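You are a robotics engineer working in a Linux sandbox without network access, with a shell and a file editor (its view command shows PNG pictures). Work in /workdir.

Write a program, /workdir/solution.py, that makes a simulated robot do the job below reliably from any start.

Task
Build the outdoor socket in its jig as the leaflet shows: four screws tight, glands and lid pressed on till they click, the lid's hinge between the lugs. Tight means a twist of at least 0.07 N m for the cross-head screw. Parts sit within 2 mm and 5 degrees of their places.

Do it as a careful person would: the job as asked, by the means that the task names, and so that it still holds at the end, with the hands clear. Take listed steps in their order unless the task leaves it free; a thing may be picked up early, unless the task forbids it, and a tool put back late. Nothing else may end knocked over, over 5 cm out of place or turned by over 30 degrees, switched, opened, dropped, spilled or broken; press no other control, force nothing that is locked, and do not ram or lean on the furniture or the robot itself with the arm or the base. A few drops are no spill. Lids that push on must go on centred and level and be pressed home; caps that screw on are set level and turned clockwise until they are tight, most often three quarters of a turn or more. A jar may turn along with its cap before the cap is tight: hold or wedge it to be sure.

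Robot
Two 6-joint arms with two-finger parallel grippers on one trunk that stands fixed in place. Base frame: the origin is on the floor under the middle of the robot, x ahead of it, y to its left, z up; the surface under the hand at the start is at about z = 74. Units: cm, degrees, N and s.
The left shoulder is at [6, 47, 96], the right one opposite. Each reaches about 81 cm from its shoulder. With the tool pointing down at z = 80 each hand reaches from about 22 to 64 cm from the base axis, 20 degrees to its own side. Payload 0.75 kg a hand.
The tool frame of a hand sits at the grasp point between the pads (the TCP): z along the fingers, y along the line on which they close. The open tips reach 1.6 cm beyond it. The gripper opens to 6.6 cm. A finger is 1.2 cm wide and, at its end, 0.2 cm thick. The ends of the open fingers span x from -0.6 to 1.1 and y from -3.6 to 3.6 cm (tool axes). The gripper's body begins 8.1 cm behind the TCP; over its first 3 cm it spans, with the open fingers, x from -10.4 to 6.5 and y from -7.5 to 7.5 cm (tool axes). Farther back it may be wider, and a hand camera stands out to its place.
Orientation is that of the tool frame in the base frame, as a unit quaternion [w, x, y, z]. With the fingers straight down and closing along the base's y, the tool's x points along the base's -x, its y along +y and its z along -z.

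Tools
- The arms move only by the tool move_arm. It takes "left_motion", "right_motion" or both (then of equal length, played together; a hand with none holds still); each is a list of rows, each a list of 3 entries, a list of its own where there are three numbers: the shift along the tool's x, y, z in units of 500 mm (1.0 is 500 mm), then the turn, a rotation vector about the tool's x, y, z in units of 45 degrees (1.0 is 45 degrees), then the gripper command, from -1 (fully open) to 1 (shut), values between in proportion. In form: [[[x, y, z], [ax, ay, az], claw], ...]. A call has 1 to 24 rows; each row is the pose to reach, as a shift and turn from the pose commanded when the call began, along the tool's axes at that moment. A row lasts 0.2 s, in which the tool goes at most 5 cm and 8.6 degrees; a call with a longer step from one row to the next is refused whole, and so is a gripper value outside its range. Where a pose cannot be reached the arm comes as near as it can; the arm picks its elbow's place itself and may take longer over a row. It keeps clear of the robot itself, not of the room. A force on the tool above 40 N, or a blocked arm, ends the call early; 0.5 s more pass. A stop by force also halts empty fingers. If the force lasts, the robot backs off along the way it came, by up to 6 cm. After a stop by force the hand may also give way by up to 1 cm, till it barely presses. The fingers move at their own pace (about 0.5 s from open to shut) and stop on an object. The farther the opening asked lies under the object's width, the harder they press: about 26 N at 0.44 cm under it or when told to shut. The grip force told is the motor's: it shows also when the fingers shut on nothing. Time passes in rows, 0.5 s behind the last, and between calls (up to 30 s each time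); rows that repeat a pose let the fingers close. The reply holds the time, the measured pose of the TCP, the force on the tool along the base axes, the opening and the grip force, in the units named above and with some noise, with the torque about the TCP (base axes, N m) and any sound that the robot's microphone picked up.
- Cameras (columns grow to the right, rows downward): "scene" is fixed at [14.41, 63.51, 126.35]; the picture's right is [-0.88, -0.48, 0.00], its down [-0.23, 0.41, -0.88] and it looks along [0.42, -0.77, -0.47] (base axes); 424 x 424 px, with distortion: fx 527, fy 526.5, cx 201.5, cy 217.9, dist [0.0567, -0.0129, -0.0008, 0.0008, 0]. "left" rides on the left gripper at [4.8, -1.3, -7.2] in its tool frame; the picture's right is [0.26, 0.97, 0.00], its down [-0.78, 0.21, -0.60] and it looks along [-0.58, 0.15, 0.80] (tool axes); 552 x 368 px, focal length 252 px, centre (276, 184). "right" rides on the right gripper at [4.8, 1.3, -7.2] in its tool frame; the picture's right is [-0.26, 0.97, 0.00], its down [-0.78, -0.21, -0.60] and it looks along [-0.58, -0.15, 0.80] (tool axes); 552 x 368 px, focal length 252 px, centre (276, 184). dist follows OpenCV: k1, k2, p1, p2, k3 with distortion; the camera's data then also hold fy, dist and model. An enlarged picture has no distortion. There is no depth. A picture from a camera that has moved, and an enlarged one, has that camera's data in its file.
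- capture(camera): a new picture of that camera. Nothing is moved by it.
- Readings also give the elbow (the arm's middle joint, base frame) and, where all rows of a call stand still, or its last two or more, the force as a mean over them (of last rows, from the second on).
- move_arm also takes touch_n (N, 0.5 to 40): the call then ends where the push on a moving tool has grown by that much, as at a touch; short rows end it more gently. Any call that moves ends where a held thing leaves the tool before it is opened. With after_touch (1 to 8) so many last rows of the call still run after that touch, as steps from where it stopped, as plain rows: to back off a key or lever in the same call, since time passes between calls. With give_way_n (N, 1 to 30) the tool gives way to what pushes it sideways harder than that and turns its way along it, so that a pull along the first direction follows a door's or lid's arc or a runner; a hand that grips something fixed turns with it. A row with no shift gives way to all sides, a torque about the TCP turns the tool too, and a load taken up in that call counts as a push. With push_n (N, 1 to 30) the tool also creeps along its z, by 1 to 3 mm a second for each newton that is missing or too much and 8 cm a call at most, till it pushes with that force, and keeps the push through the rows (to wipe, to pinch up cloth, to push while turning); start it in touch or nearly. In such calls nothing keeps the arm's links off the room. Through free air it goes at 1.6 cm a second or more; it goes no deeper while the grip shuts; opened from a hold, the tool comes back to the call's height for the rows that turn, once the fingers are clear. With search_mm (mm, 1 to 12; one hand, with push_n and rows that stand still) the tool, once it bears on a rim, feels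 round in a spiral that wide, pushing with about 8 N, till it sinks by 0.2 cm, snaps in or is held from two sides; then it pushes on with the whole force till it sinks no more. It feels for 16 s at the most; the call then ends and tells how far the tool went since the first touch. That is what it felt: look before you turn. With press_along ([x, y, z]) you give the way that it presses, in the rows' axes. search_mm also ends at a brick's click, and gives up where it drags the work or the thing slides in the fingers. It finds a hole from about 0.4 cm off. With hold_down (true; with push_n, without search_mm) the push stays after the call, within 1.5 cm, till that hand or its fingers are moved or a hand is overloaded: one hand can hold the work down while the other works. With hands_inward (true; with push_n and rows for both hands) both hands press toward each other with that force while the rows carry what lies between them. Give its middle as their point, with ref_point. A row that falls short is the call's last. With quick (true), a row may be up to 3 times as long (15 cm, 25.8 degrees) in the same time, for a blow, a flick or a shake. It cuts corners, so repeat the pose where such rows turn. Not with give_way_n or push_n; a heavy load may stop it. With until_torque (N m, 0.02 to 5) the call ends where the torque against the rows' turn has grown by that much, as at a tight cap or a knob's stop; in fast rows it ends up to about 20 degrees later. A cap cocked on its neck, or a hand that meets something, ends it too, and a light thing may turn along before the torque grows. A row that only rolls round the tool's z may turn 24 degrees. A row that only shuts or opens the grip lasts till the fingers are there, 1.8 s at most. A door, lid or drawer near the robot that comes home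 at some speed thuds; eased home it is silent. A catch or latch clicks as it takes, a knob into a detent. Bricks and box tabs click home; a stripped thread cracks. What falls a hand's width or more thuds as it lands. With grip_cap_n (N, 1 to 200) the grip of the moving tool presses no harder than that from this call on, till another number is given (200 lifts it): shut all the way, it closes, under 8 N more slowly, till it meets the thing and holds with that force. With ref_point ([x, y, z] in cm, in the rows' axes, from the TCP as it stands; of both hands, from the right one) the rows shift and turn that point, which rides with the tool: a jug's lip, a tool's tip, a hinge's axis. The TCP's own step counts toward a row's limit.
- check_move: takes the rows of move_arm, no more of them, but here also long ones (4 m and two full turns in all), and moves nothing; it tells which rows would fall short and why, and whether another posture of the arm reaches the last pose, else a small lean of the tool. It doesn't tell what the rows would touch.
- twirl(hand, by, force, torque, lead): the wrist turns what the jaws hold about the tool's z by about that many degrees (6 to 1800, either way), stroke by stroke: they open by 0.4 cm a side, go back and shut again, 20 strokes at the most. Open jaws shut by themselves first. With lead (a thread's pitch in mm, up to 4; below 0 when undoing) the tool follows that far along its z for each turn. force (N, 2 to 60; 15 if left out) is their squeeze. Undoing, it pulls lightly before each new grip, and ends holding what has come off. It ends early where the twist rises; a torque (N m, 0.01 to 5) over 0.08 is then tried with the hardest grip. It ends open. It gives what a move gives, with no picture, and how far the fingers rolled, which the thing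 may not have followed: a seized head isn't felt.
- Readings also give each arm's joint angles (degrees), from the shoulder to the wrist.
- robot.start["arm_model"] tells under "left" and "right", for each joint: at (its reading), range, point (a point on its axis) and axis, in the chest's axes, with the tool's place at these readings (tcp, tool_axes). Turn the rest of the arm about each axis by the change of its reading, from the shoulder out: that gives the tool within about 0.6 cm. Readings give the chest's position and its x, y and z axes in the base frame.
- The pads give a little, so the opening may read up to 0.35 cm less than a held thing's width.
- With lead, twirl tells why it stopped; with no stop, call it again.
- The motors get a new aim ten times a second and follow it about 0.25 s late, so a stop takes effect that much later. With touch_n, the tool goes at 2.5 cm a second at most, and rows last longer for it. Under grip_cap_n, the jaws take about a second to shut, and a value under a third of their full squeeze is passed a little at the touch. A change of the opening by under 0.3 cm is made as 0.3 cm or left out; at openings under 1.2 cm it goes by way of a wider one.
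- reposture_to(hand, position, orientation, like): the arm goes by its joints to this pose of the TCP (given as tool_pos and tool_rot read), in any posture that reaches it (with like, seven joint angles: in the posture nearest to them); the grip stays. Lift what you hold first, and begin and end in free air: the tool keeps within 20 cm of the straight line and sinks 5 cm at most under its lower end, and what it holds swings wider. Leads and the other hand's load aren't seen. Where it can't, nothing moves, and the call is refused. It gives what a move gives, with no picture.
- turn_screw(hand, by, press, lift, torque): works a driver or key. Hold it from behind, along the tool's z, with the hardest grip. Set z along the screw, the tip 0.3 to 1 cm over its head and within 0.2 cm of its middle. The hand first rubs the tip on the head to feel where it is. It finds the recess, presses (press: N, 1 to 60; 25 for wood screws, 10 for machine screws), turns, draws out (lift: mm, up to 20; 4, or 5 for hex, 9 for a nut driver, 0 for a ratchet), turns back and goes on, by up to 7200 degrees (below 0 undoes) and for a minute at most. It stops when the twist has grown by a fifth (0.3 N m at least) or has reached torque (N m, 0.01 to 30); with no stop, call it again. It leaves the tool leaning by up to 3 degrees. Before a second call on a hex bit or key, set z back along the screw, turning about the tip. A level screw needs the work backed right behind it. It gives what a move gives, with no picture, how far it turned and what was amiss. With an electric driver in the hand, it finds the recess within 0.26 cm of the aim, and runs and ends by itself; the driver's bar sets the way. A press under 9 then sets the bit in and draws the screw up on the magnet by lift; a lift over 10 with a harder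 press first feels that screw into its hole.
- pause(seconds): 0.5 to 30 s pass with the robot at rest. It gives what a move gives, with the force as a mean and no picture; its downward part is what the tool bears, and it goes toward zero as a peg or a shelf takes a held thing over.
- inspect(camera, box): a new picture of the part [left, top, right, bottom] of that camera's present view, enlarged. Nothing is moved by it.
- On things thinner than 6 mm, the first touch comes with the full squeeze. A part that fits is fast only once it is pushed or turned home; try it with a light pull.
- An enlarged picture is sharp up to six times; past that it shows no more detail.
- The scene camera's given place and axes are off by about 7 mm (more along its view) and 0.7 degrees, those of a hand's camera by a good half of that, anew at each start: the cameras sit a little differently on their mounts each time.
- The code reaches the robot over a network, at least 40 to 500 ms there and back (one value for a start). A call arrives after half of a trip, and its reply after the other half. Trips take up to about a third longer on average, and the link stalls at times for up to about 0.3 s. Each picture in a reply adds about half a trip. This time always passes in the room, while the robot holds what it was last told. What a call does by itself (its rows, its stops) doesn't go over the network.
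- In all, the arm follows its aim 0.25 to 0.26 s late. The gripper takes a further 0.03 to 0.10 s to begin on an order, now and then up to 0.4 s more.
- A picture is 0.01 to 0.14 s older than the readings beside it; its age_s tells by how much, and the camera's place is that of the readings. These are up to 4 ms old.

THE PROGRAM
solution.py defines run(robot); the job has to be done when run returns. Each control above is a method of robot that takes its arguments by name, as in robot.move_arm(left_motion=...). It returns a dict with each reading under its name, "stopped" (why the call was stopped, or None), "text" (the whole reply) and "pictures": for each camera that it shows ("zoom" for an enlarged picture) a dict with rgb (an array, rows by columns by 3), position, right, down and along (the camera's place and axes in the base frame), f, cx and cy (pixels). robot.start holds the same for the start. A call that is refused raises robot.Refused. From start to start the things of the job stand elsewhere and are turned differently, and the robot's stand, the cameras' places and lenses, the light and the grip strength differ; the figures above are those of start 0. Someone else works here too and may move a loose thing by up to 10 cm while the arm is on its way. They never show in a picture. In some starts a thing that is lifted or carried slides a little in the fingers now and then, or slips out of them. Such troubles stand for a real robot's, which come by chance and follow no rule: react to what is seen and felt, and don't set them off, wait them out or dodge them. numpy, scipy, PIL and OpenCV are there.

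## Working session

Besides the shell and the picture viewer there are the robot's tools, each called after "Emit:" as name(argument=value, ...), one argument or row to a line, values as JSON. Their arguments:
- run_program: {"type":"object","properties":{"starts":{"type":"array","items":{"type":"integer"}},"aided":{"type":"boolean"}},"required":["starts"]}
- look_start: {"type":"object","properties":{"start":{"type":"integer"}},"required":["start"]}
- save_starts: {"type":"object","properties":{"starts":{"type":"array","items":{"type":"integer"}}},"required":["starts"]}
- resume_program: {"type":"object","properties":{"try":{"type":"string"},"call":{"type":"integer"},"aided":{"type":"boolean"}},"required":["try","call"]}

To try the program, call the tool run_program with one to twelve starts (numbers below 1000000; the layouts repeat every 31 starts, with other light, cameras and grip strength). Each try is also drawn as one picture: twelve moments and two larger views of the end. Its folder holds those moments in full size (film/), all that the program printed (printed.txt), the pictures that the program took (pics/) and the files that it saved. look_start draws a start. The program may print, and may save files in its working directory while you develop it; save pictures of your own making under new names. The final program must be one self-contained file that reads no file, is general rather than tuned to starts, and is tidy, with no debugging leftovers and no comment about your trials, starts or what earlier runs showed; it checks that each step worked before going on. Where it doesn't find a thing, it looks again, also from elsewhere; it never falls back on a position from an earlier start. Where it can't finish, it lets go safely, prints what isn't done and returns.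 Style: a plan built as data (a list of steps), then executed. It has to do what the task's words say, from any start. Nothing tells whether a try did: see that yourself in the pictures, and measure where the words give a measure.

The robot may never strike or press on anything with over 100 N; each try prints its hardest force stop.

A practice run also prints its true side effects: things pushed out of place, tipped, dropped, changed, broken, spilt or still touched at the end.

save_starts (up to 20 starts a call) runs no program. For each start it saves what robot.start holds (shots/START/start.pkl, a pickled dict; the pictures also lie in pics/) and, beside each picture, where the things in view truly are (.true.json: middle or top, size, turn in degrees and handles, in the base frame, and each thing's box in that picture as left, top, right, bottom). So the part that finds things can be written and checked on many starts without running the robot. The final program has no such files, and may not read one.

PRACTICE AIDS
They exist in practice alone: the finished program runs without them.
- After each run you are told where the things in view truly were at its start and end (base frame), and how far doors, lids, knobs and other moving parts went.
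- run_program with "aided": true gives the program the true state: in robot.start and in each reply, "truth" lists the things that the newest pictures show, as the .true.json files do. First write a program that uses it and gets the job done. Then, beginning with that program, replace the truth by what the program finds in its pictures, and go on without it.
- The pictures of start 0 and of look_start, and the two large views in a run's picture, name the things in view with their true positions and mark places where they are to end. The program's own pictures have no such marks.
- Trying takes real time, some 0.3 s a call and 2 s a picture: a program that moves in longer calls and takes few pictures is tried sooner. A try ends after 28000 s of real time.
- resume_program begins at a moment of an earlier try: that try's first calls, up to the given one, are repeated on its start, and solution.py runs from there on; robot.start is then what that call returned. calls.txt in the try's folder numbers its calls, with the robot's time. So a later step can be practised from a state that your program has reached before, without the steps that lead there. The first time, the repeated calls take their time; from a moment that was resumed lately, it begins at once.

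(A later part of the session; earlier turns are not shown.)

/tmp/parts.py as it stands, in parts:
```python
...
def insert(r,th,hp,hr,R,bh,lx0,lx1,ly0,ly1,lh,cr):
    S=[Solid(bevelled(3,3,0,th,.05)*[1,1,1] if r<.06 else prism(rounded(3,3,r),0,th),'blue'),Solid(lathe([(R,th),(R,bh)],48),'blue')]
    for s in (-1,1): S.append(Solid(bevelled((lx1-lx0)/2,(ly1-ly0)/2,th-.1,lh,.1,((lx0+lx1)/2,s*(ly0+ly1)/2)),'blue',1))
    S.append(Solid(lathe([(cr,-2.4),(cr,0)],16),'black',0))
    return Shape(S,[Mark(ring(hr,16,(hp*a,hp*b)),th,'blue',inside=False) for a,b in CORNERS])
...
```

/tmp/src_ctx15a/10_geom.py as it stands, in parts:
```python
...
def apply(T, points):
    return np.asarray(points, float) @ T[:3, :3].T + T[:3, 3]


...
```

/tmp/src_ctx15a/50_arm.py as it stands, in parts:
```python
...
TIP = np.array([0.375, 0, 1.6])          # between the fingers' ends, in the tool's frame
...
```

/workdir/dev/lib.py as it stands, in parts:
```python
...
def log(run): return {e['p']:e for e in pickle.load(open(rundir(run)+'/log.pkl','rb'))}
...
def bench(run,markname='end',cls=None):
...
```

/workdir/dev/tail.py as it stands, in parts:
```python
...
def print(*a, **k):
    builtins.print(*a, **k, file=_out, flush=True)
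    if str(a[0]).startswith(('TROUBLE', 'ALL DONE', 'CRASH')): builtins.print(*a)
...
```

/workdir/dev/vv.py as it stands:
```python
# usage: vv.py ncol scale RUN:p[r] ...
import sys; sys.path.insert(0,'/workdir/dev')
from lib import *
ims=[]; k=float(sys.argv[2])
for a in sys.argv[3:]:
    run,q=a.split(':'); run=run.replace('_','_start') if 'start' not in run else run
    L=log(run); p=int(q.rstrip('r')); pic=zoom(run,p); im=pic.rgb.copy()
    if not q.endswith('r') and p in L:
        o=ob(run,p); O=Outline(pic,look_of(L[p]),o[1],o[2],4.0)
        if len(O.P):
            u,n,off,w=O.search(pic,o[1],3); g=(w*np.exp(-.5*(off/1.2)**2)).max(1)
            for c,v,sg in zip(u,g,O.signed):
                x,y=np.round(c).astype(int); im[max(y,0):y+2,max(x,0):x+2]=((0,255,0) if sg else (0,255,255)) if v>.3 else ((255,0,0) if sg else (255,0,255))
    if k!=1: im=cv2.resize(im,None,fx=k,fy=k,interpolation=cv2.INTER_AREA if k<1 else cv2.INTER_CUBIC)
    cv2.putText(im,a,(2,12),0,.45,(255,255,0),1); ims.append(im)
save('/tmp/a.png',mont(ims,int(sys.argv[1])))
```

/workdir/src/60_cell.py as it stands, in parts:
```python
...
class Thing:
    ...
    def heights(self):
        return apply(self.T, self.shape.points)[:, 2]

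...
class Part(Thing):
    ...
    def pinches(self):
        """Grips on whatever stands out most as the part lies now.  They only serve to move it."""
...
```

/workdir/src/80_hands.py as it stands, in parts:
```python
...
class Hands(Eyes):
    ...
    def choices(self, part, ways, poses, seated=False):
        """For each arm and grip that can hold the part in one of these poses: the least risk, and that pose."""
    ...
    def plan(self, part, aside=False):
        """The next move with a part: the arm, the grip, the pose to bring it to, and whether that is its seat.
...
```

```bash
cd /workdir; export OMP_NUM_THREADS=1 OPENBLAS_NUM_THREADS=1; awk '/^STEP 4/,0' runs/062_start13/dev.txt | grep -v 'chi\|jaws\|doubt\|settle' | cut -c1-200 | head -90
```

```text
STEP 4 lay the terminal strip into the box
[121] plan ('terminal strip', (False,), 'left', 0, array([0.  , 0.  , 1.17]), 'F', array([29.,  0.]), 120, array([-0., -0., -1.]), False)
  [126 p36] l sees terminal strip 0.96 n313 reach 1.7 d [ 0.23 -0.22  0.03] [-0.4 -0.6  0.4]
  [128 p37] l sees terminal strip 0.96 n414 reach 0.8 d [ 0.05 -0.02  0.05] [-0.2 -0.1 -0.1]
  [133 p38] l sees terminal strip 0.78 n382 reach 0.3 d [ 0.02 -0.02  0.04] [-0.7 -0.3  0.1]
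[133] pick (True, 1.48, array([ 0.12, -0.03,  0.13, -0.79,  0.47,  0.09]))
  [139 p39] l sees terminal strip 0.90 n382 reach 0.2 d [-0.02  0.02  0.01] [0.1 0.4 0.2]
   feel left 0.66 short 0.57 [0.26 0.19 0.57] [-1.3 -0.3  0.1]
   feel left 0.46 short 0.40 [0.28 0.18 0.4 ] [-1.  -0.6 -0.2]
   feel left 0.26 short 0.18 [0.25 0.23 0.18] [-1.   0.4  0.1]
   feel left 0.06 short -0.09 [ 0.24  0.28 -0.09] [-1.3  0.6  0.9]
   feel left -0.14 short -0.10 [ 0.26  0.27 -0.1 ] [-2.3  1.8  3.7]
  [149 p40] l sees terminal strip 0.99 n338 reach 1.4 d [-0.04 -0.01 -0.11] [ 0.5  0.2 -0.4]
[149] plan ('terminal strip', (False,), 'right', 12, array([0.7 , 0.  , 1.17]), 'F', array([50.23, -4.61]), 0, array([ 0.21, -0.  , -0.98]), True)
  [157 p41] r sees terminal strip 0.96 n348 reach 1.3 d [-0.13 -0.26 -0.11] [-4.1 -2.7  0.4]
  [159 p42] r sees terminal strip 0.92 n481 reach 0.4 d [-0.05  0.13  0.21] [ 3.4  2.8 -0.5]
  [161 p43] r sees terminal strip 0.87 n463 reach 0.4 d [ 0.02 -0.23 -0.29] [-5.9 -0.3  0.4]
  [168 p44] r sees terminal strip 0.78 n373 reach 0.3 d [-0.07  0.15  0.18] [ 4.9  2.  -0.6]
[168] pick (True, 1.48, array([ 0.23, -0.  ,  0.22, -0.87, -5.46, -0.27]))
  [173 p45] r sees terminal strip 0.74 n365 reach 0.2 d [ 0.07  0.   -0.07] [ 0.5 -2.6 -0. ]
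  [174 p46] r sees jig 0.65 n1060 reach 0.3 d [ 0.02  0.   -0.02] [ 0.2 -0.6  0.2]
  line up [ 0.11 -0.11  2.16] [ 0.2 -1.5 -0.1]
  [177 p47] r sees terminal strip 0.80 n366 reach 0.2 d [0.01 0.   0.02] [ 0.2 -0.  -0. ]
  [178 p48] r sees jig 0.63 n1104 reach 0.2 d [ 0.01 -0.02 -0.05] [ 0.1 -0.3 -0. ]
  line up [ 0.05 -0.02  0.09] [ 0.3  0.1 -0.1]
  [179 p49] r sees terminal strip 0.77 n365 reach 0.2 d [0.   0.   0.01] [ 0.1 -0.  -0. ]
  [180 p50] r sees jig 0.63 n1109 reach 0.1 d [-0.   -0.   -0.04] [ 0.  -0.2  0. ]
  line up [ 0.06 -0.02  3.37] [ 0.3  0.1 -0.1]
  [187 p51] r sees terminal strip 0.75 n308 reach 0.2 d [ 0.01 -0.    0.04] [ 0.   0.1 -0.1]
  [188 p52] r sees jig 0.62 n975 reach 0.1 d [0.   0.03 0.06] [ 0.2  0.3 -0.1]
  line up [ 0.22 -0.14  0.  ] [ 0.1 -0.3 -0.2]
  [190 p53] r sees terminal strip 0.81 n303 reach 0.2 d [-0.    0.   -0.01] [0.  0.  0.1]
  [191 p54] r sees jig 0.61 n1003 reach 0.1 d [0.01 0.03 0.02] [ 0.2  0.1 -0.1]
  line up [ 0.    0.   -0.21] [-0.1 -0.   0.1]
TROUBLE in 4 lay the terminal strip into the box : the right arm cannot go straight to where it should
[192] plan None
[192] plan None
[192] plan None
[192] plan None
  [198 p55] r sees electric driver 0.26 n276 reach 1.9 d [-0.85 -0.72 -0.4 ] [-1.4 -0.9  3.2]
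TROUBLE in 4 lay the terminal strip into the box : the driver is not where it was
[198] plan None
[198] plan None
[198] plan None
[198] plan None
  [203 p57] r sees electric driver 0.70 n355 reach 1.0 d [-1.73  0.57  0.13] [-0.1 12.5 -3.2]
  [207 p58] r sees jig 0.28 n1148 reach 0.4 d [-0.09 -0.07 -0.07] [-0.3  0.1  0.2]
  [209 p60] r sees electric driver 0.60 n249 reach 1.0 d [0.01 0.02 0.03] [ 0.1 -0.2 -0.3]
  [210 p61] r sees electric driver 0.59 n255 reach 1.0 d [-0.4  -0.15  0.08] [-0.6  1.4 -0.5]
  [214 p63] r sees electric driver 0.63 n327 reach 1.0 d [ 3.61 -0.71 -0.77] [-3.7 -8.3 -1.2]
TROUBLE in 4 lay the terminal strip into the box : the right arm does not reach where it should
[215] plan None
[215] plan None
[215] plan None
[215] plan None
TROUBLE in 4 lay the terminal strip into the box : the right arm does not reach where it should
[216] plan None
[216] plan None
[216] plan None
[216] plan None
TROUBLE in 4 lay the terminal strip into the box : the right arm does not reach where it should
[217] plan None
[217] plan None
[217] plan None
[217] plan None
TROUBLE in 4 lay the terminal strip into the box : the right arm does not reach where it should
[218] plan None
[218] plan None
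[218] plan None
[218] plan None
TROUBLE in 4 lay the terminal strip into the box : the right arm does not reach where it should
MARK end call 221 clock 399.0
```

View /workdir/runs/062_start13/film.png

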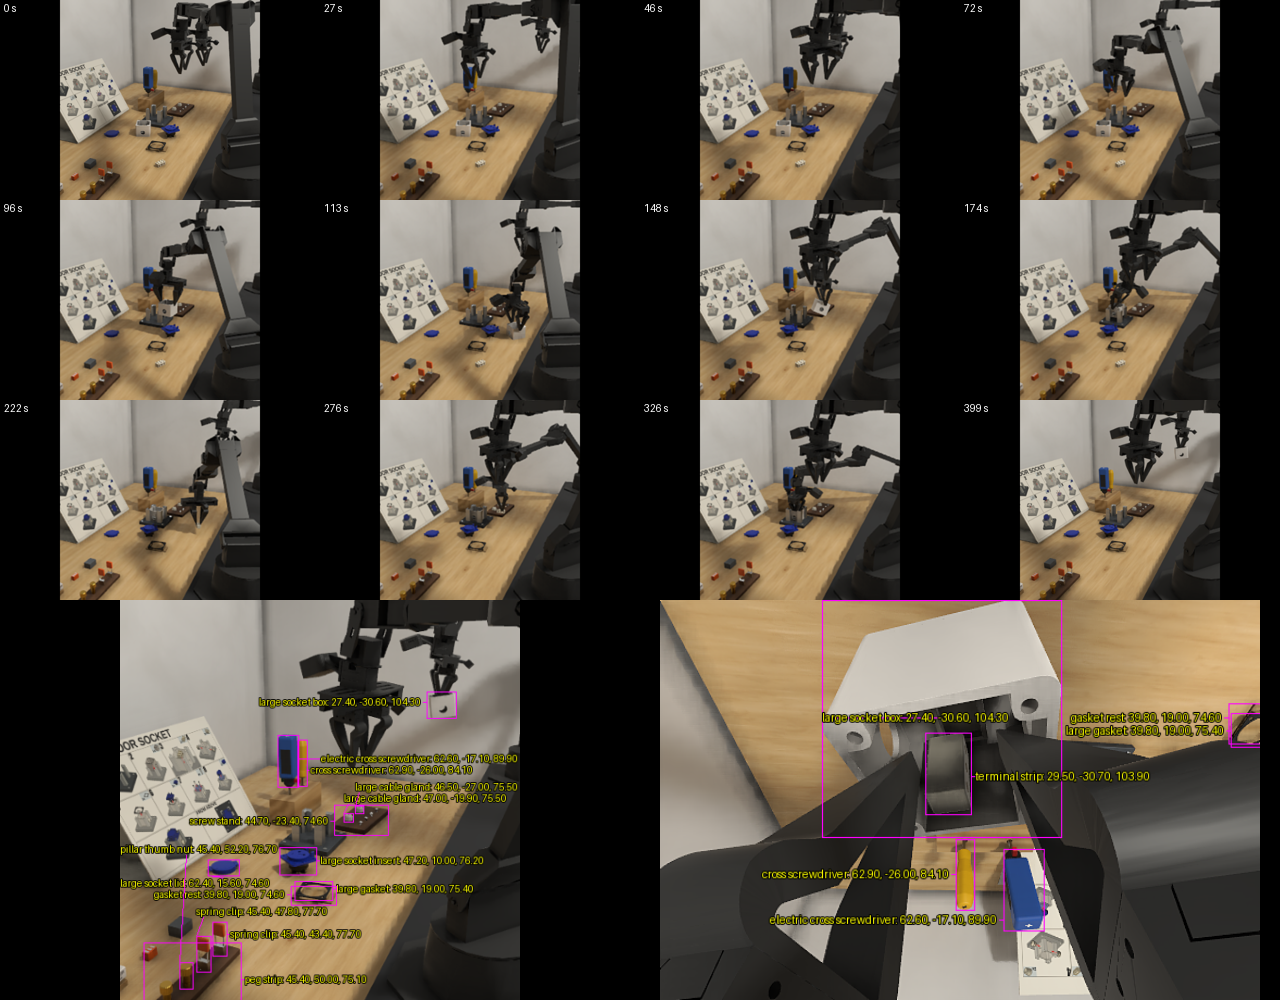

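```bash
cd /workdir; export OMP_NUM_THREADS=1 OPENBLAS_NUM_THREADS=1; python3 dev/vv.py 3 0.9 062_13:41 062_13:42 062_13:43 062_13:44 062_13:45 062_13:53; python3 - <<'EOF'
import sys; sys.path.insert(0,'/workdir/dev')
from lib import *
L=log('062_start13')
for p in (45,47,49,51,53): print(p,L[p]['q'])
EOF
awk '/^STEP 9/,0' runs/062_start6/dev.txt | grep -v 'chi\|jaws\|doubt\|settle\|feel' | cut -c1-200 | head -100
```

```text
45 [  44.839  -15.346   14.879   -4.618   85.668 -131.102]
47 [  44.586  -11.717   11.638   -3.671   86.448 -131.4  ]
49 [  44.586  -11.717   11.638   -3.671   86.448 -131.4  ]
51 [  44.539  -10.053   14.725   -4.027   81.715 -131.104]
53 [  44.718   -9.281   13.52    -3.856   82.474 -131.099]
STEP 9 set the insert on the gasket
[431] plan ('insert', (False,), 'left', 36, array([ 0.  , -0.  ,  0.75]), 'F', array([28.97, -0.1 ]), 75, array([-0.25, -0.53, -0.81]), False)
  [439 p109] l sees insert 0.93 n728 reach 1.3 d [0.14 0.06 0.02] [-0.2 -0.   0.1]
  [441 p110] l sees insert 0.92 n800 reach 0.4 d [-0.02 -0.    0.01] [-0.  0.  0.]
  [443 p111] l sees insert 0.92 n819 reach 0.4 d [-0.01  0.02  0.02] [ 0.  -0.1  0. ]
  [445 p112] l sees insert 0.92 n819 reach 0.4 d [ 0.02 -0.01  0.  ] [ 0.1 -0.   0. ]
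[450] pick (False, 5.8, None)
[450] plan ('insert', (False,), 'left', 29, array([-0.  ,  0.  ,  0.75]), 'F', array([35.03, -0.1 ]), 105, array([ 0.04, -0.48, -0.87]), False)
  [454 p113] l sees insert 0.94 n670 reach 1.3 d [ 0.31  0.28 -0.02] [-0.2  0.   0.5]
  [456 p114] l sees insert 0.91 n805 reach 0.4 d [-0.    0.01 -0.  ] [ 0.1  0.1 -0. ]
  [468 p115] l sees insert 0.92 n667 reach 0.3 d [-0.43  0.17 -0.02] [-0.2  0.3  1.4]
[468] pick (True, 4.39, array([ 0.39, -0.06,  0.02,  0.38, -0.19,  1.4 ]))
  [472] STOPPED stopped in row 22 (left hand): the held thing left the tool; the commanded pose is now the measured one
TROUBLE in 9 set the insert on the gasket : the insert slipped out of the fingers
  [476 p116] l sees jig 0.74 n1219 reach 0.5 d [-0.11 -0.1   0.05] [ 0.2  0.2 -0.2]
  [478 p118] l sees insert 0.96 n489 reach 2.3 d [-0.32  0.02 -0.14] [-0.4 -0.1 -3.5]
  [478 p118] l sees insert 0.33 n290 reach 2.3 d [ 0.61 -0.02 -1.72] [-7.5  3.6 -5. ]
  [478 p118] l sees insert 0.32 n296 reach 2.3 d [ 0.46  0.39 -0.98] [1.6 6.4 5. ]
  [478 p118] l sees insert 0.26 n289 reach 2.3 d [ 0.56  0.37 -0.76] [-0.7  6.6  0.7]
  [478 p118] l sees insert 0.31 n288 reach 2.3 d [ 0.5   0.36 -0.71] [-0.3  6.9  1.2]
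  [478 p118] l sees insert 0.59 n486 reach 2.3 d [-0.33  0.04  1.66] [-2.6 -0.7 -3.4]
[478] plan ('insert', (False,), 'right', 15, array([-0.  , -0.  ,  0.75]), 'F', array([49.9 , -4.55]), 0, array([ 0.24,  0.09, -0.97]), True)
  [486 p119] r sees insert 0.94 n666 reach 1.2 d [ 0.   -0.01  0.03] [ 0.3  0.1 -0.2]
  [488 p120] r sees insert 0.94 n813 reach 0.3 d [-0.    0.03  0.  ] [0.1 0.1 0. ]
  [494 p121] r sees insert 0.93 n684 reach 0.3 d [ 0.01 -0.    0.  ] [-0.2  0.   0. ]
[494] pick (True, 4.43, array([ 0.05,  0.01, -0.04, -0.27,  0.24,  0.34]))
  [498] STOPPED stopped in row 7 (right hand): the held thing left the tool; the commanded pose is now the measured one
TROUBLE in 9 set the insert on the gasket : the insert slipped out of the fingers
  [502 p122] r sees jig 0.69 n1640 reach 0.4 d [-0.03 -0.02 -0.07] [0.1 0.2 0. ]
  [504 p124] r sees insert 0.42 n484 reach 2.3 d [-0.84 -0.18 -1.82] [-1.2  3.   4. ]
  [504 p124] r sees insert 0.34 n368 reach 2.3 d [-2.53  0.29 -1.89] [ 4.   1.5 -0.3]
  [504 p124] r sees insert 0.26 n420 reach 2.3 d [-0.32 -0.17 -0.54] [4.1 1.7 2.8]
  [504 p124] r sees insert 0.39 n367 reach 2.3 d [-2.43  0.29 -1.73] [5.4 1.2 5.6]
  [504 p124] r sees insert 0.33 n306 reach 2.3 d [-0.77 -0.06 -3.33] [ 2.8 -1.   0.2]
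  [504 p124] r sees insert 0.42 n472 reach 2.3 d [-0.77  0.04  0.3 ] [-3.4  1.7  0.8]
  [504 p124] r sees insert 0.65 n539 reach 2.3 d [-0.93 -0.45 -2.97] [ 6.7  6.9 -8.5]
  [504 p124] r sees insert 0.37 n569 reach 2.3 d [-0.9   0.04 -0.39] [ 0.2 -7.7 -7.1]
  [504 p124] r sees insert 0.65 n538 reach 2.3 d [-0.71 -0.42 -3.27] [ 5.  30.3 -6.8]
  [504 p124] r sees insert 0.65 n544 reach 2.3 d [-1.17 -0.61 -3.34] [ 18.4 -11.9  -4. ]
  [504 p124] r sees insert 0.65 n537 reach 2.3 d [-0.95  0.24 -3.31] [-58.4   9.5  -2.1]
  [504 p124] r sees insert 0.93 n458 reach 2.3 d [-1.34  0.2  -1.38] [ 7.   7.4 -8.6]
[504] plan None
[504] plan None
  [508 p125] r sees electric driver 0.92 n309 reach 1.4 d [-0.02 -0.15  0.01] [-1.1 -1.  -1.5]
  [510 p126] r sees electric driver 1.00 n275 reach 0.6 d [-0.01 -0.03 -0.  ] [-0.2  0.2  0.9]
  [512 p127] r sees electric driver 1.00 n287 reach 0.6 d [ 0.01  0.02 -0.01] [0.1 0.1 0.4]
  [518 p128] r sees electric driver 0.90 n417 reach 0.6 d [ 0.17 -0.03  0.02] [-0.  -0.4  0.3]
TROUBLE in 9 set the insert on the gasket : there is no room to move the insert to
  [521 p129] r sees hole in the tool block 0.98 n76 reach 1.6 d [ 0.15 -0.03 -0.01] [ 0.   0.1 -0. ]
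  [522 p130] r sees electric driver 0.90 n421 reach 0.2 d [ 0. -0. -0.] [-0.  0.  0.]
  [523 p131] r sees hole in the tool block 0.99 n77 reach 0.4 d [-0.   -0.01 -0.02] [ 0.   0.2 -0. ]
  line up [-0.1  -0.09  2.04] [ 0.  -0.3 -0. ]
  [527 p132] r sees electric driver 0.89 n425 reach 0.2 d [-0.  0.  0.] [ 0.   0.  -0.2]
  [528 p133] r sees hole in the tool block 0.99 n62 reach 0.4 d [ 0.01 -0.02 -0.02] [0.2 0.1 0. ]
  line up [ 0.07  0.07 -0.08] [-0.1  0.  -0.3]
TROUBLE in 9 set the insert on the gasket : the driver does not go into the tool block
  [543 p134] r sees hole in the tool block 0.85 n78 reach 1.6 d [ 0.01  0.03 -0.06] [ 0.1  0.1 -0. ]
  [544 p135] r sees electric driver 0.89 n429 reach 0.2 d [-0.16  0.09 -0.01] [0.3 0.4 0.5]
  [545 p136] r sees hole in the tool block 1.00 n65 reach 0.4 d [-0.   -0.01 -0.03] [-0.   0.2 -0. ]
  line up [-0.28 -0.19  1.49] [-0.   0.6  0.3]
  [550 p137] r sees electric driver 0.90 n424 reach 0.2 d [-0.01  0.01 -0.  ] [ 0.   0.  -0.1]
  [551 p138] r sees hole in the tool block 0.99 n62 reach 0.4 d [ 0.05 -0.04 -0.01] [ 0.1  0.2 -0. ]
  line up [ 0.03  0.06 -0.05] [-0.2  0.1 -0. ]
  [577 p139] r sees jig 0.68 n1320 reach 0.4 d [ 0.03 -0.09 -0.03] [-0.1 -0.   0.1]
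  [579 p141] r sees insert 0.42 n370 reach 2.3 d [ 0.34 -0.21 -2.42] [ 1.  -2.2 -5.1]
  [579 p141] r sees insert 0.28 n202 reach 2.3 d [ 3.53 -0.44 -4.07] [ 1.1 -5.3 -2.5]
  [579 p141] r sees insert 0.32 n293 reach 2.3 d [ 1.05  0.16 -0.75] [ 0.9 -2.6 -4.6]
  [579 p141] r sees insert 0.34 n353 reach 2.3 d [-2.09  0.45  0.33] [-3.  -1.3  0.9]
  [579 p141] r sees insert 0.38 n346 reach 2.3 d [-2.15  0.47  0.33] [-2.7 -1.5  1. ]
  [579 p141] r sees insert 0.56 n497 reach 2.3 d [0.2  0.11 0.43] [-6.1 -2.7 -1.1]
  [579 p141] r sees insert 0.73 n563 reach 2.3 d [ 0.37 -0.39 -3.06] [-6.3 -4.7 10.3]
  [579 p141] r sees insert 0.96 n448 reach 2.3 d [ 0.44  0.7  -2.32] [ 56.7 -12.8  -0.5]
  [579 p141] r sees insert 0.82 n388 reach 2.3 d [ 0.85  0.5  -2.35] [  9.7 -85.7 -12.8]
  [579 p141] r sees insert 0.72 n560 reach 2.3 d [ 0.59  0.22 -3.37] [-58.1  10.   -2.2]
  [579 p141] r sees insert 0.73 n565 reach 2.3 d [ 0.4  -0.63 -3.39] [ 18.8 -11.5  -4.5]
  [579 p141] r sees insert 0.96 n446 reach 2.3 d [ 0.44  0.17 -1.38] [-6.3 -4.8 10.3]
[579] plan None
[579] plan None
  [583 p142] r sees electric driver 0.91 n307 reach 1.4 d [-0.   -0.05 -0.01] [-1.4 -1.  -0.5]
  [585 p143] r sees electric driver 0.97 n284 reach 0.6 d [ 0.01 -0.12  0.05] [-0.4 -0.   0.3]
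  [587 p144] r sees electric driver 1.00 n288 reach 0.6 d [ 0.06 -0.03  0.  ] [-0.1 -0.   0.1]
  [592 p145] r sees electric driver 0.91 n419 reach 0.6 d [ 0.05  0.01 -0.04] [ 0.1 -0.1  0.1]
TROUBLE in 9 set the insert on the gasket : there is no room to move the insert to
  [595 p146] r sees hole in the tool block 0.99 n78 reach 1.6 d [ 0.17 -0.1  -0.02] [ 0.1  0.1 -0. ]
  [596 p147] r sees electric driver 0.91 n422 reach 0.2 d [ 0.01 -0.01 -0.01] [-0.  -0.1 -0. ]
  [597 p148] r sees hole in the tool block 0.97 n78 reach 0.4 d [-0.   -0.01 -0.04] [ 0.   0.2 -0. ]
  line up [ 0.01 -0.14  1.63] [-0.5 -0.4 -0.4]
  [600 p149] r sees electric driver 0.91 n419 reach 0.2 d [ 0. -0. -0.] [-0. -0. -0.]
  [601 p150] r sees hole in the tool block 0.99 n61 reach 0.4 d [ 0.02 -0.01 -0.03] [ 0.  0. -0.]
  line up [0.06 0.04 0.07] [ 0.1 -0.  -0.1]
  [627 p151] r sees jig 0.66 n1376 reach 0.4 d [ 0.02 -0.04 -0.05] [-0.  0.  0.]
  [629 p153] r sees insert 0.43 n358 reach 2.3 d [ 0.33 -0.22 -2.33] [ 0.6 -1.6 -5.1]
  [629 p153] r sees insert 0.33 n332 reach 2.3 d [-2.25  0.44 -0.86] [-2.4 -0.5 -4.6]
  [629 p153] r sees insert 0.33 n356 reach 2.3 d [ 0.46  2.22 -2.91] [ 1.1  0.4 -5.1]
  [629 p153] r sees insert 0.33 n345 reach 2.3 d [ 0.58  2.09 -1.64] [3.2 2.4 0.9]
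  [629 p153] r sees insert 0.39 n356 reach 2.3 d [ 0.56  2.27 -2.9 ] [1.6 2.5 1.2]
  [629 p153] r sees insert 0.56 n496 reach 2.3 d [0.2  0.12 0.43] [-6.4 -3.  -1.3]
  [629 p153] r sees insert 0.72 n562 reach 2.3 d [ 0.38 -0.38 -3.05] [-6.4 -5.1 10.3]
  [629 p153] r sees insert 0.95 n448 reach 2.3 d [ 0.46  0.71 -2.32] [ 56.7 -12.8  -0.6]
  [629 p153] r sees insert 0.72 n560 reach 2.3 d [-0.05 -0.27 -3.31] [-14.6 -48.9   5.7]
```

View /tmp/a.png

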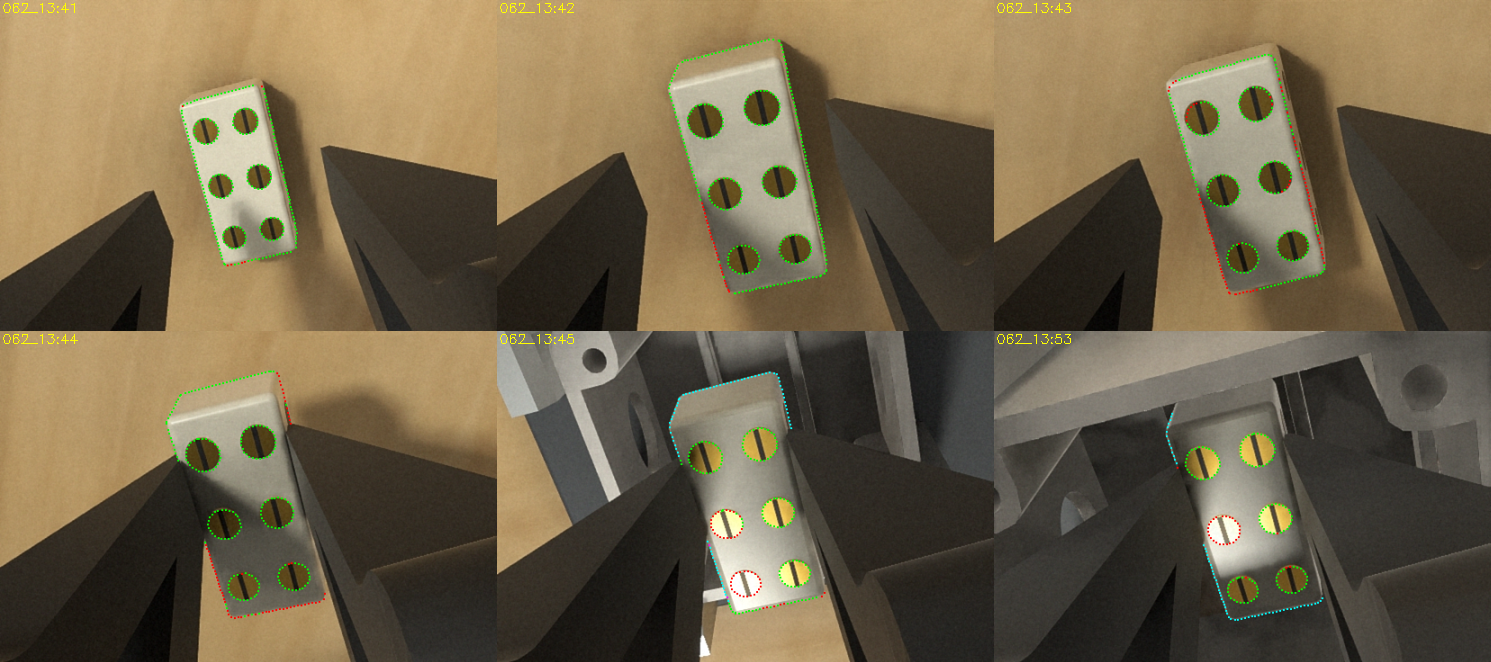

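```bash
cd /workdir; export OMP_NUM_THREADS=1 OPENBLAS_NUM_THREADS=1; awk '/^STEP 13/,0' runs/062_start131/dev.txt | grep -v 'chi\|jaws\|doubt\|settle\|feel' | cut -c1-200 | head -70; python3 dev/vv.py 3 0.9 062_6:123r 062_6:124 062_6:141 062_6:110 062_6:114 062_6:115; awk '/^STEP 9/,0' runs/062_start6/dev.txt | grep 'jaws (0' | head -4
```

```text
STEP 13 stand screw 4 in its hole
[661] plan ('screw 4', (False,), 'right', 8, array([-0. , -0. , -0.4]), 'n', array([46.73, -5.99]), -165, array([ 0.1 ,  0.1 , -0.99]), True)
  [667 p179] r sees stand 0.90 n191 reach 1.3 d [-0.22 -0.    0.03] [ 0.  -0.1 -0.3]
  [668 p180] r sees screw 4 0.50 n150 reach 0.7 d [-0.01  0.01  0.02] [0.1 0.1 0.1]
  [670 p181] r sees screw 4 0.45 n183 reach 0.4 d [ 0.01 -0.    0.04] [-0.  -0.1 -0. ]
  [675 p182] r sees screw 4 0.86 n235 reach 0.3 d [0.06 0.01 0.01] [-2.   0.5  0. ]
[675] pick (True, 0.81, array([ 0.17,  0.11, -0.04, -2.27, -0.57, -0.21]))
  [677] STOPPED stopped in row 13 (right hand): the held thing left the tool; the commanded pose is now the measured one
TROUBLE in 13 stand screw 4 in its hole : the screw 4 slipped out of the fingers
  [682 p184] r sees screw 4 0.00 n0 reach 1.3 d [-0.54 -0.09 -3.16] [ 0.1 -0.1  0.4]
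  [682 p184] r sees screw 4 0.86 n43 reach 1.3 d [-1.18  0.1   0.91] [ 3.1  1.1 -1.2]
  [682 p184] r sees screw 4 0.00 n0 reach 1.3 d [-0.55 -0.19 -4.07] [12.   2.9 -0.2]
  [682 p184] r sees screw 4 0.86 n44 reach 1.3 d [-1.19 -0.16 -0.18] [-10.3  -0.4   9.8]
[682] plan None
[682] plan None
  [688 p185] r sees electric driver 0.92 n313 reach 1.6 d [ 0.67 -0.2   0.17] [-0.3 -1.5  1.6]
  [690 p186] r sees electric driver 0.94 n281 reach 0.6 d [ 0.09 -0.05  0.02] [ 0.  -0.3 -0.4]
  [692 p187] r sees electric driver 0.96 n287 reach 0.6 d [ 0.04 -0.02 -0.02] [-0.2  0.  -0.4]
  [697 p188] r sees electric driver 0.92 n431 reach 0.6 d [ 0.01 -0.02  0.03] [-0.1 -0.1 -0.1]
[697] clearing (array([ 34.81, -18.41,  75.38]), array([ 37.82, -18.48,  76.37]))
  [702 p189] r sees electric driver 0.82 n411 reach 0.2 d [ 0.46 -0.12 -0.04] [ 0.1 -1.4  1.4]
  [703 p190] r sees screw 4 0.00 n0 reach 1.4 d [0. 0. 0.] [ 0. -0. -0.]
TROUBLE in 13 stand screw 4 in its hole : the screw 4 does not show
  [708 p191] r sees hole in the tool block 0.98 n50 reach 1.6 d [0.22 0.11 0.02] [-0.1  0.  -0. ]
  [709 p192] r sees electric driver 0.38 n415 reach 0.2 d [ 0.18  0.13 -0.08] [-1.9  2.1  1.7]
  [709 p192] r sees electric driver 0.94 n349 reach 0.8 d [ 1.99  1.83 -0.2 ] [ 5.3 -5.9  2.2]
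  [710 p193] r sees hole in the tool block 0.96 n73 reach 0.4 d [ 0.03  0.01 -0.01] [-0.1  0.1 -0. ]
  line up [1.94 1.08 1.36] [ 5.1 -6.1  1.9]
  [712 p194] r sees electric driver 0.93 n399 reach 0.2 d [-0.01 -0.01  0.  ] [-0.1  0.  -0. ]
  [713 p195] r sees hole in the tool block 0.80 n37 reach 0.4 d [-0.05  0.01 -0.01] [-0. -0.  0.]
  line up [ 0.04  0.06 -0.16] [-0.1  0.   0.1]
[735] plan None
[735] plan None
  [739 p196] r sees electric driver 0.92 n288 reach 1.5 d [ 0.24 -0.28  0.06] [-0.4 -2.3 -1.1]
  [741 p197] r sees electric driver 0.97 n274 reach 0.6 d [ 0.    0.04 -0.01] [-0.2  0.1  1.1]
  [743 p198] r sees electric driver 0.96 n289 reach 0.6 d [ 0.06 -0.    0.01] [-0.1 -0.1  0.5]
  [749 p199] r sees electric driver 0.93 n422 reach 0.6 d [ 0.03  0.05 -0.01] [ 0.3  0.  -0.1]
[749] clearing (array([ 34.81, -18.41,  75.38]), array([ 37.82, -18.48,  76.37]))
  [754 p200] r sees electric driver 0.86 n424 reach 0.2 d [-0.03  0.   -0.  ] [-0.   0.1 -0.1]
  [755 p201] r sees screw 4 0.00 n0 reach 1.5 d [-0. -0.  0.] [-0.  0.  0.]
TROUBLE in 13 stand screw 4 in its hole : the screw 4 does not show
  [758 p202] r sees hole in the tool block 1.00 n41 reach 1.6 d [0.17 0.29 0.06] [-0.  0. -0.]
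  [759 p203] r sees electric driver 0.91 n425 reach 0.2 d [0.03 0.03 0.  ] [ 0.1 -0.   0.1]
  [760 p204] r sees hole in the tool block 1.00 n42 reach 0.4 d [ 0.01  0.01 -0.01] [-0. -0. -0.]
  line up [-0.45 -0.63  1.16] [-0.2  0.8  0. ]
  [762 p205] r sees electric driver 0.89 n424 reach 0.2 d [-0. -0.  0.] [-0.  0.  0.]
  [763 p206] r sees hole in the tool block 0.94 n60 reach 0.4 d [ 0.03 -0.02 -0.06] [ 0.   0.2 -0. ]
  line up [-0.1  -0.01 -0.06] [-0. -0.  0.]
[785] plan None
[785] plan None
  [789 p207] r sees electric driver 0.62 n290 reach 1.5 d [-0.26 -0.17 -0.08] [-0.   0.8  0.9]
TROUBLE in 13 stand screw 4 in its hole : the driver is not where it was
[789] plan None
[789] plan None
  [793 p208] r sees jig 0.64 n665 reach 0.5 d [ 0.13  0.2  -0.  ] [ 0.2  0.3 -0.4]
  [795 p210] r sees electric driver 0.72 n313 reach 1.0 d [-0.43 -0.81 -0.03] [4.9 3.3 1. ]
TROUBLE in 13 stand screw 4 in its hole : the right arm does not reach where it should
[796] plan None
[796] plan None
TROUBLE in 13 stand screw 4 in its hole : the right arm does not reach where it should
[797] plan None
[797] plan None
TROUBLE in 13 stand screw 4 in its hole : the right arm does not reach where it should
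MARK end call 801 clock 1463.8
[448] jaws (0, 5.3)
[466] jaws (0, 4.39)
[492] jaws (0, 4.43)
[516] jaws (0, 4.16)
```

View /tmp/a.png

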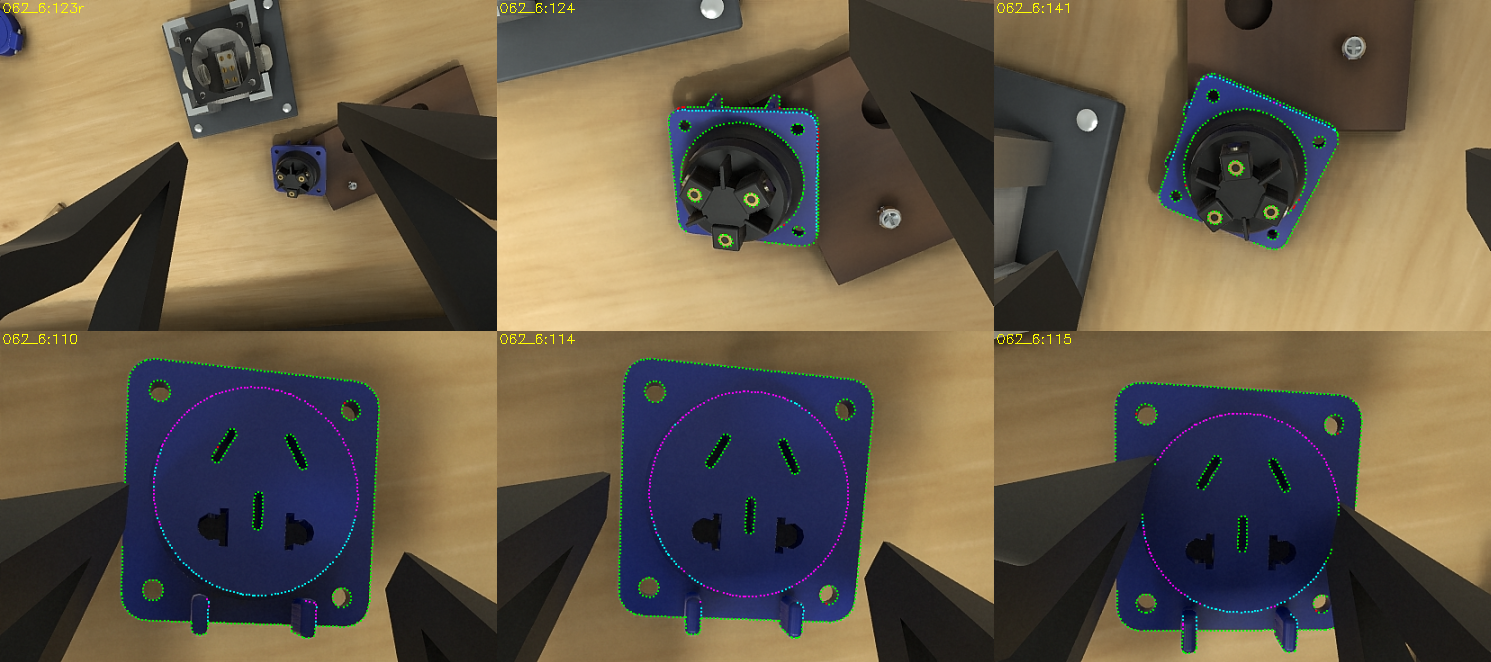

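```bash
cd /workdir; export OMP_NUM_THREADS=1 OPENBLAS_NUM_THREADS=1; cat > /tmp/t.py <<'EOF'
import sys; sys.path.insert(0,'/workdir/dev')
from lib import *
b=bench('062_start6'); L=log('062_start6'); e=L[141]; p=b.insert; p.T=e['cam']@e['T']; p.fallen=True
for a in b.arms: a.held=None
print(p.T,p.up,p.heights.min())
pin=p.pinches(); print(len(pin),sum(not g.rough for g in pin))
st=b.choices(p,pin,[p.T]); print(len(st),sum(not g.rough for a,g in st))
for (a,g),(r,T) in sorted(st.items(),key=lambda x:x[1][0])[:20]: print(a.side,round(r,2),g.lean,g.flipped,g.rough,round(g.width,2),apply(g.T,TIP),(p.T@g.T)[:3,2],g.T[:3,1])
t=time.time(); print(b.plan(p),time.time()-t)
EOF
python3 /tmp/t.py; python3 dev/vv.py 3 0.9 062_131:183r 062_131:184 062_131:190r 062_131:182 062_131:207 062_131:210
```

```text
[[ 0.977 -0.166  0.134 37.696]
 [-0.109 -0.93  -0.351 -9.528]
 [ 0.183  0.328 -0.927 75.824]
 [ 0.     0.     0.     1.   ]] [ 0.183  0.328 -0.927] 73.92691356776982
100 40
0 0
None 0.3773679733276367
```

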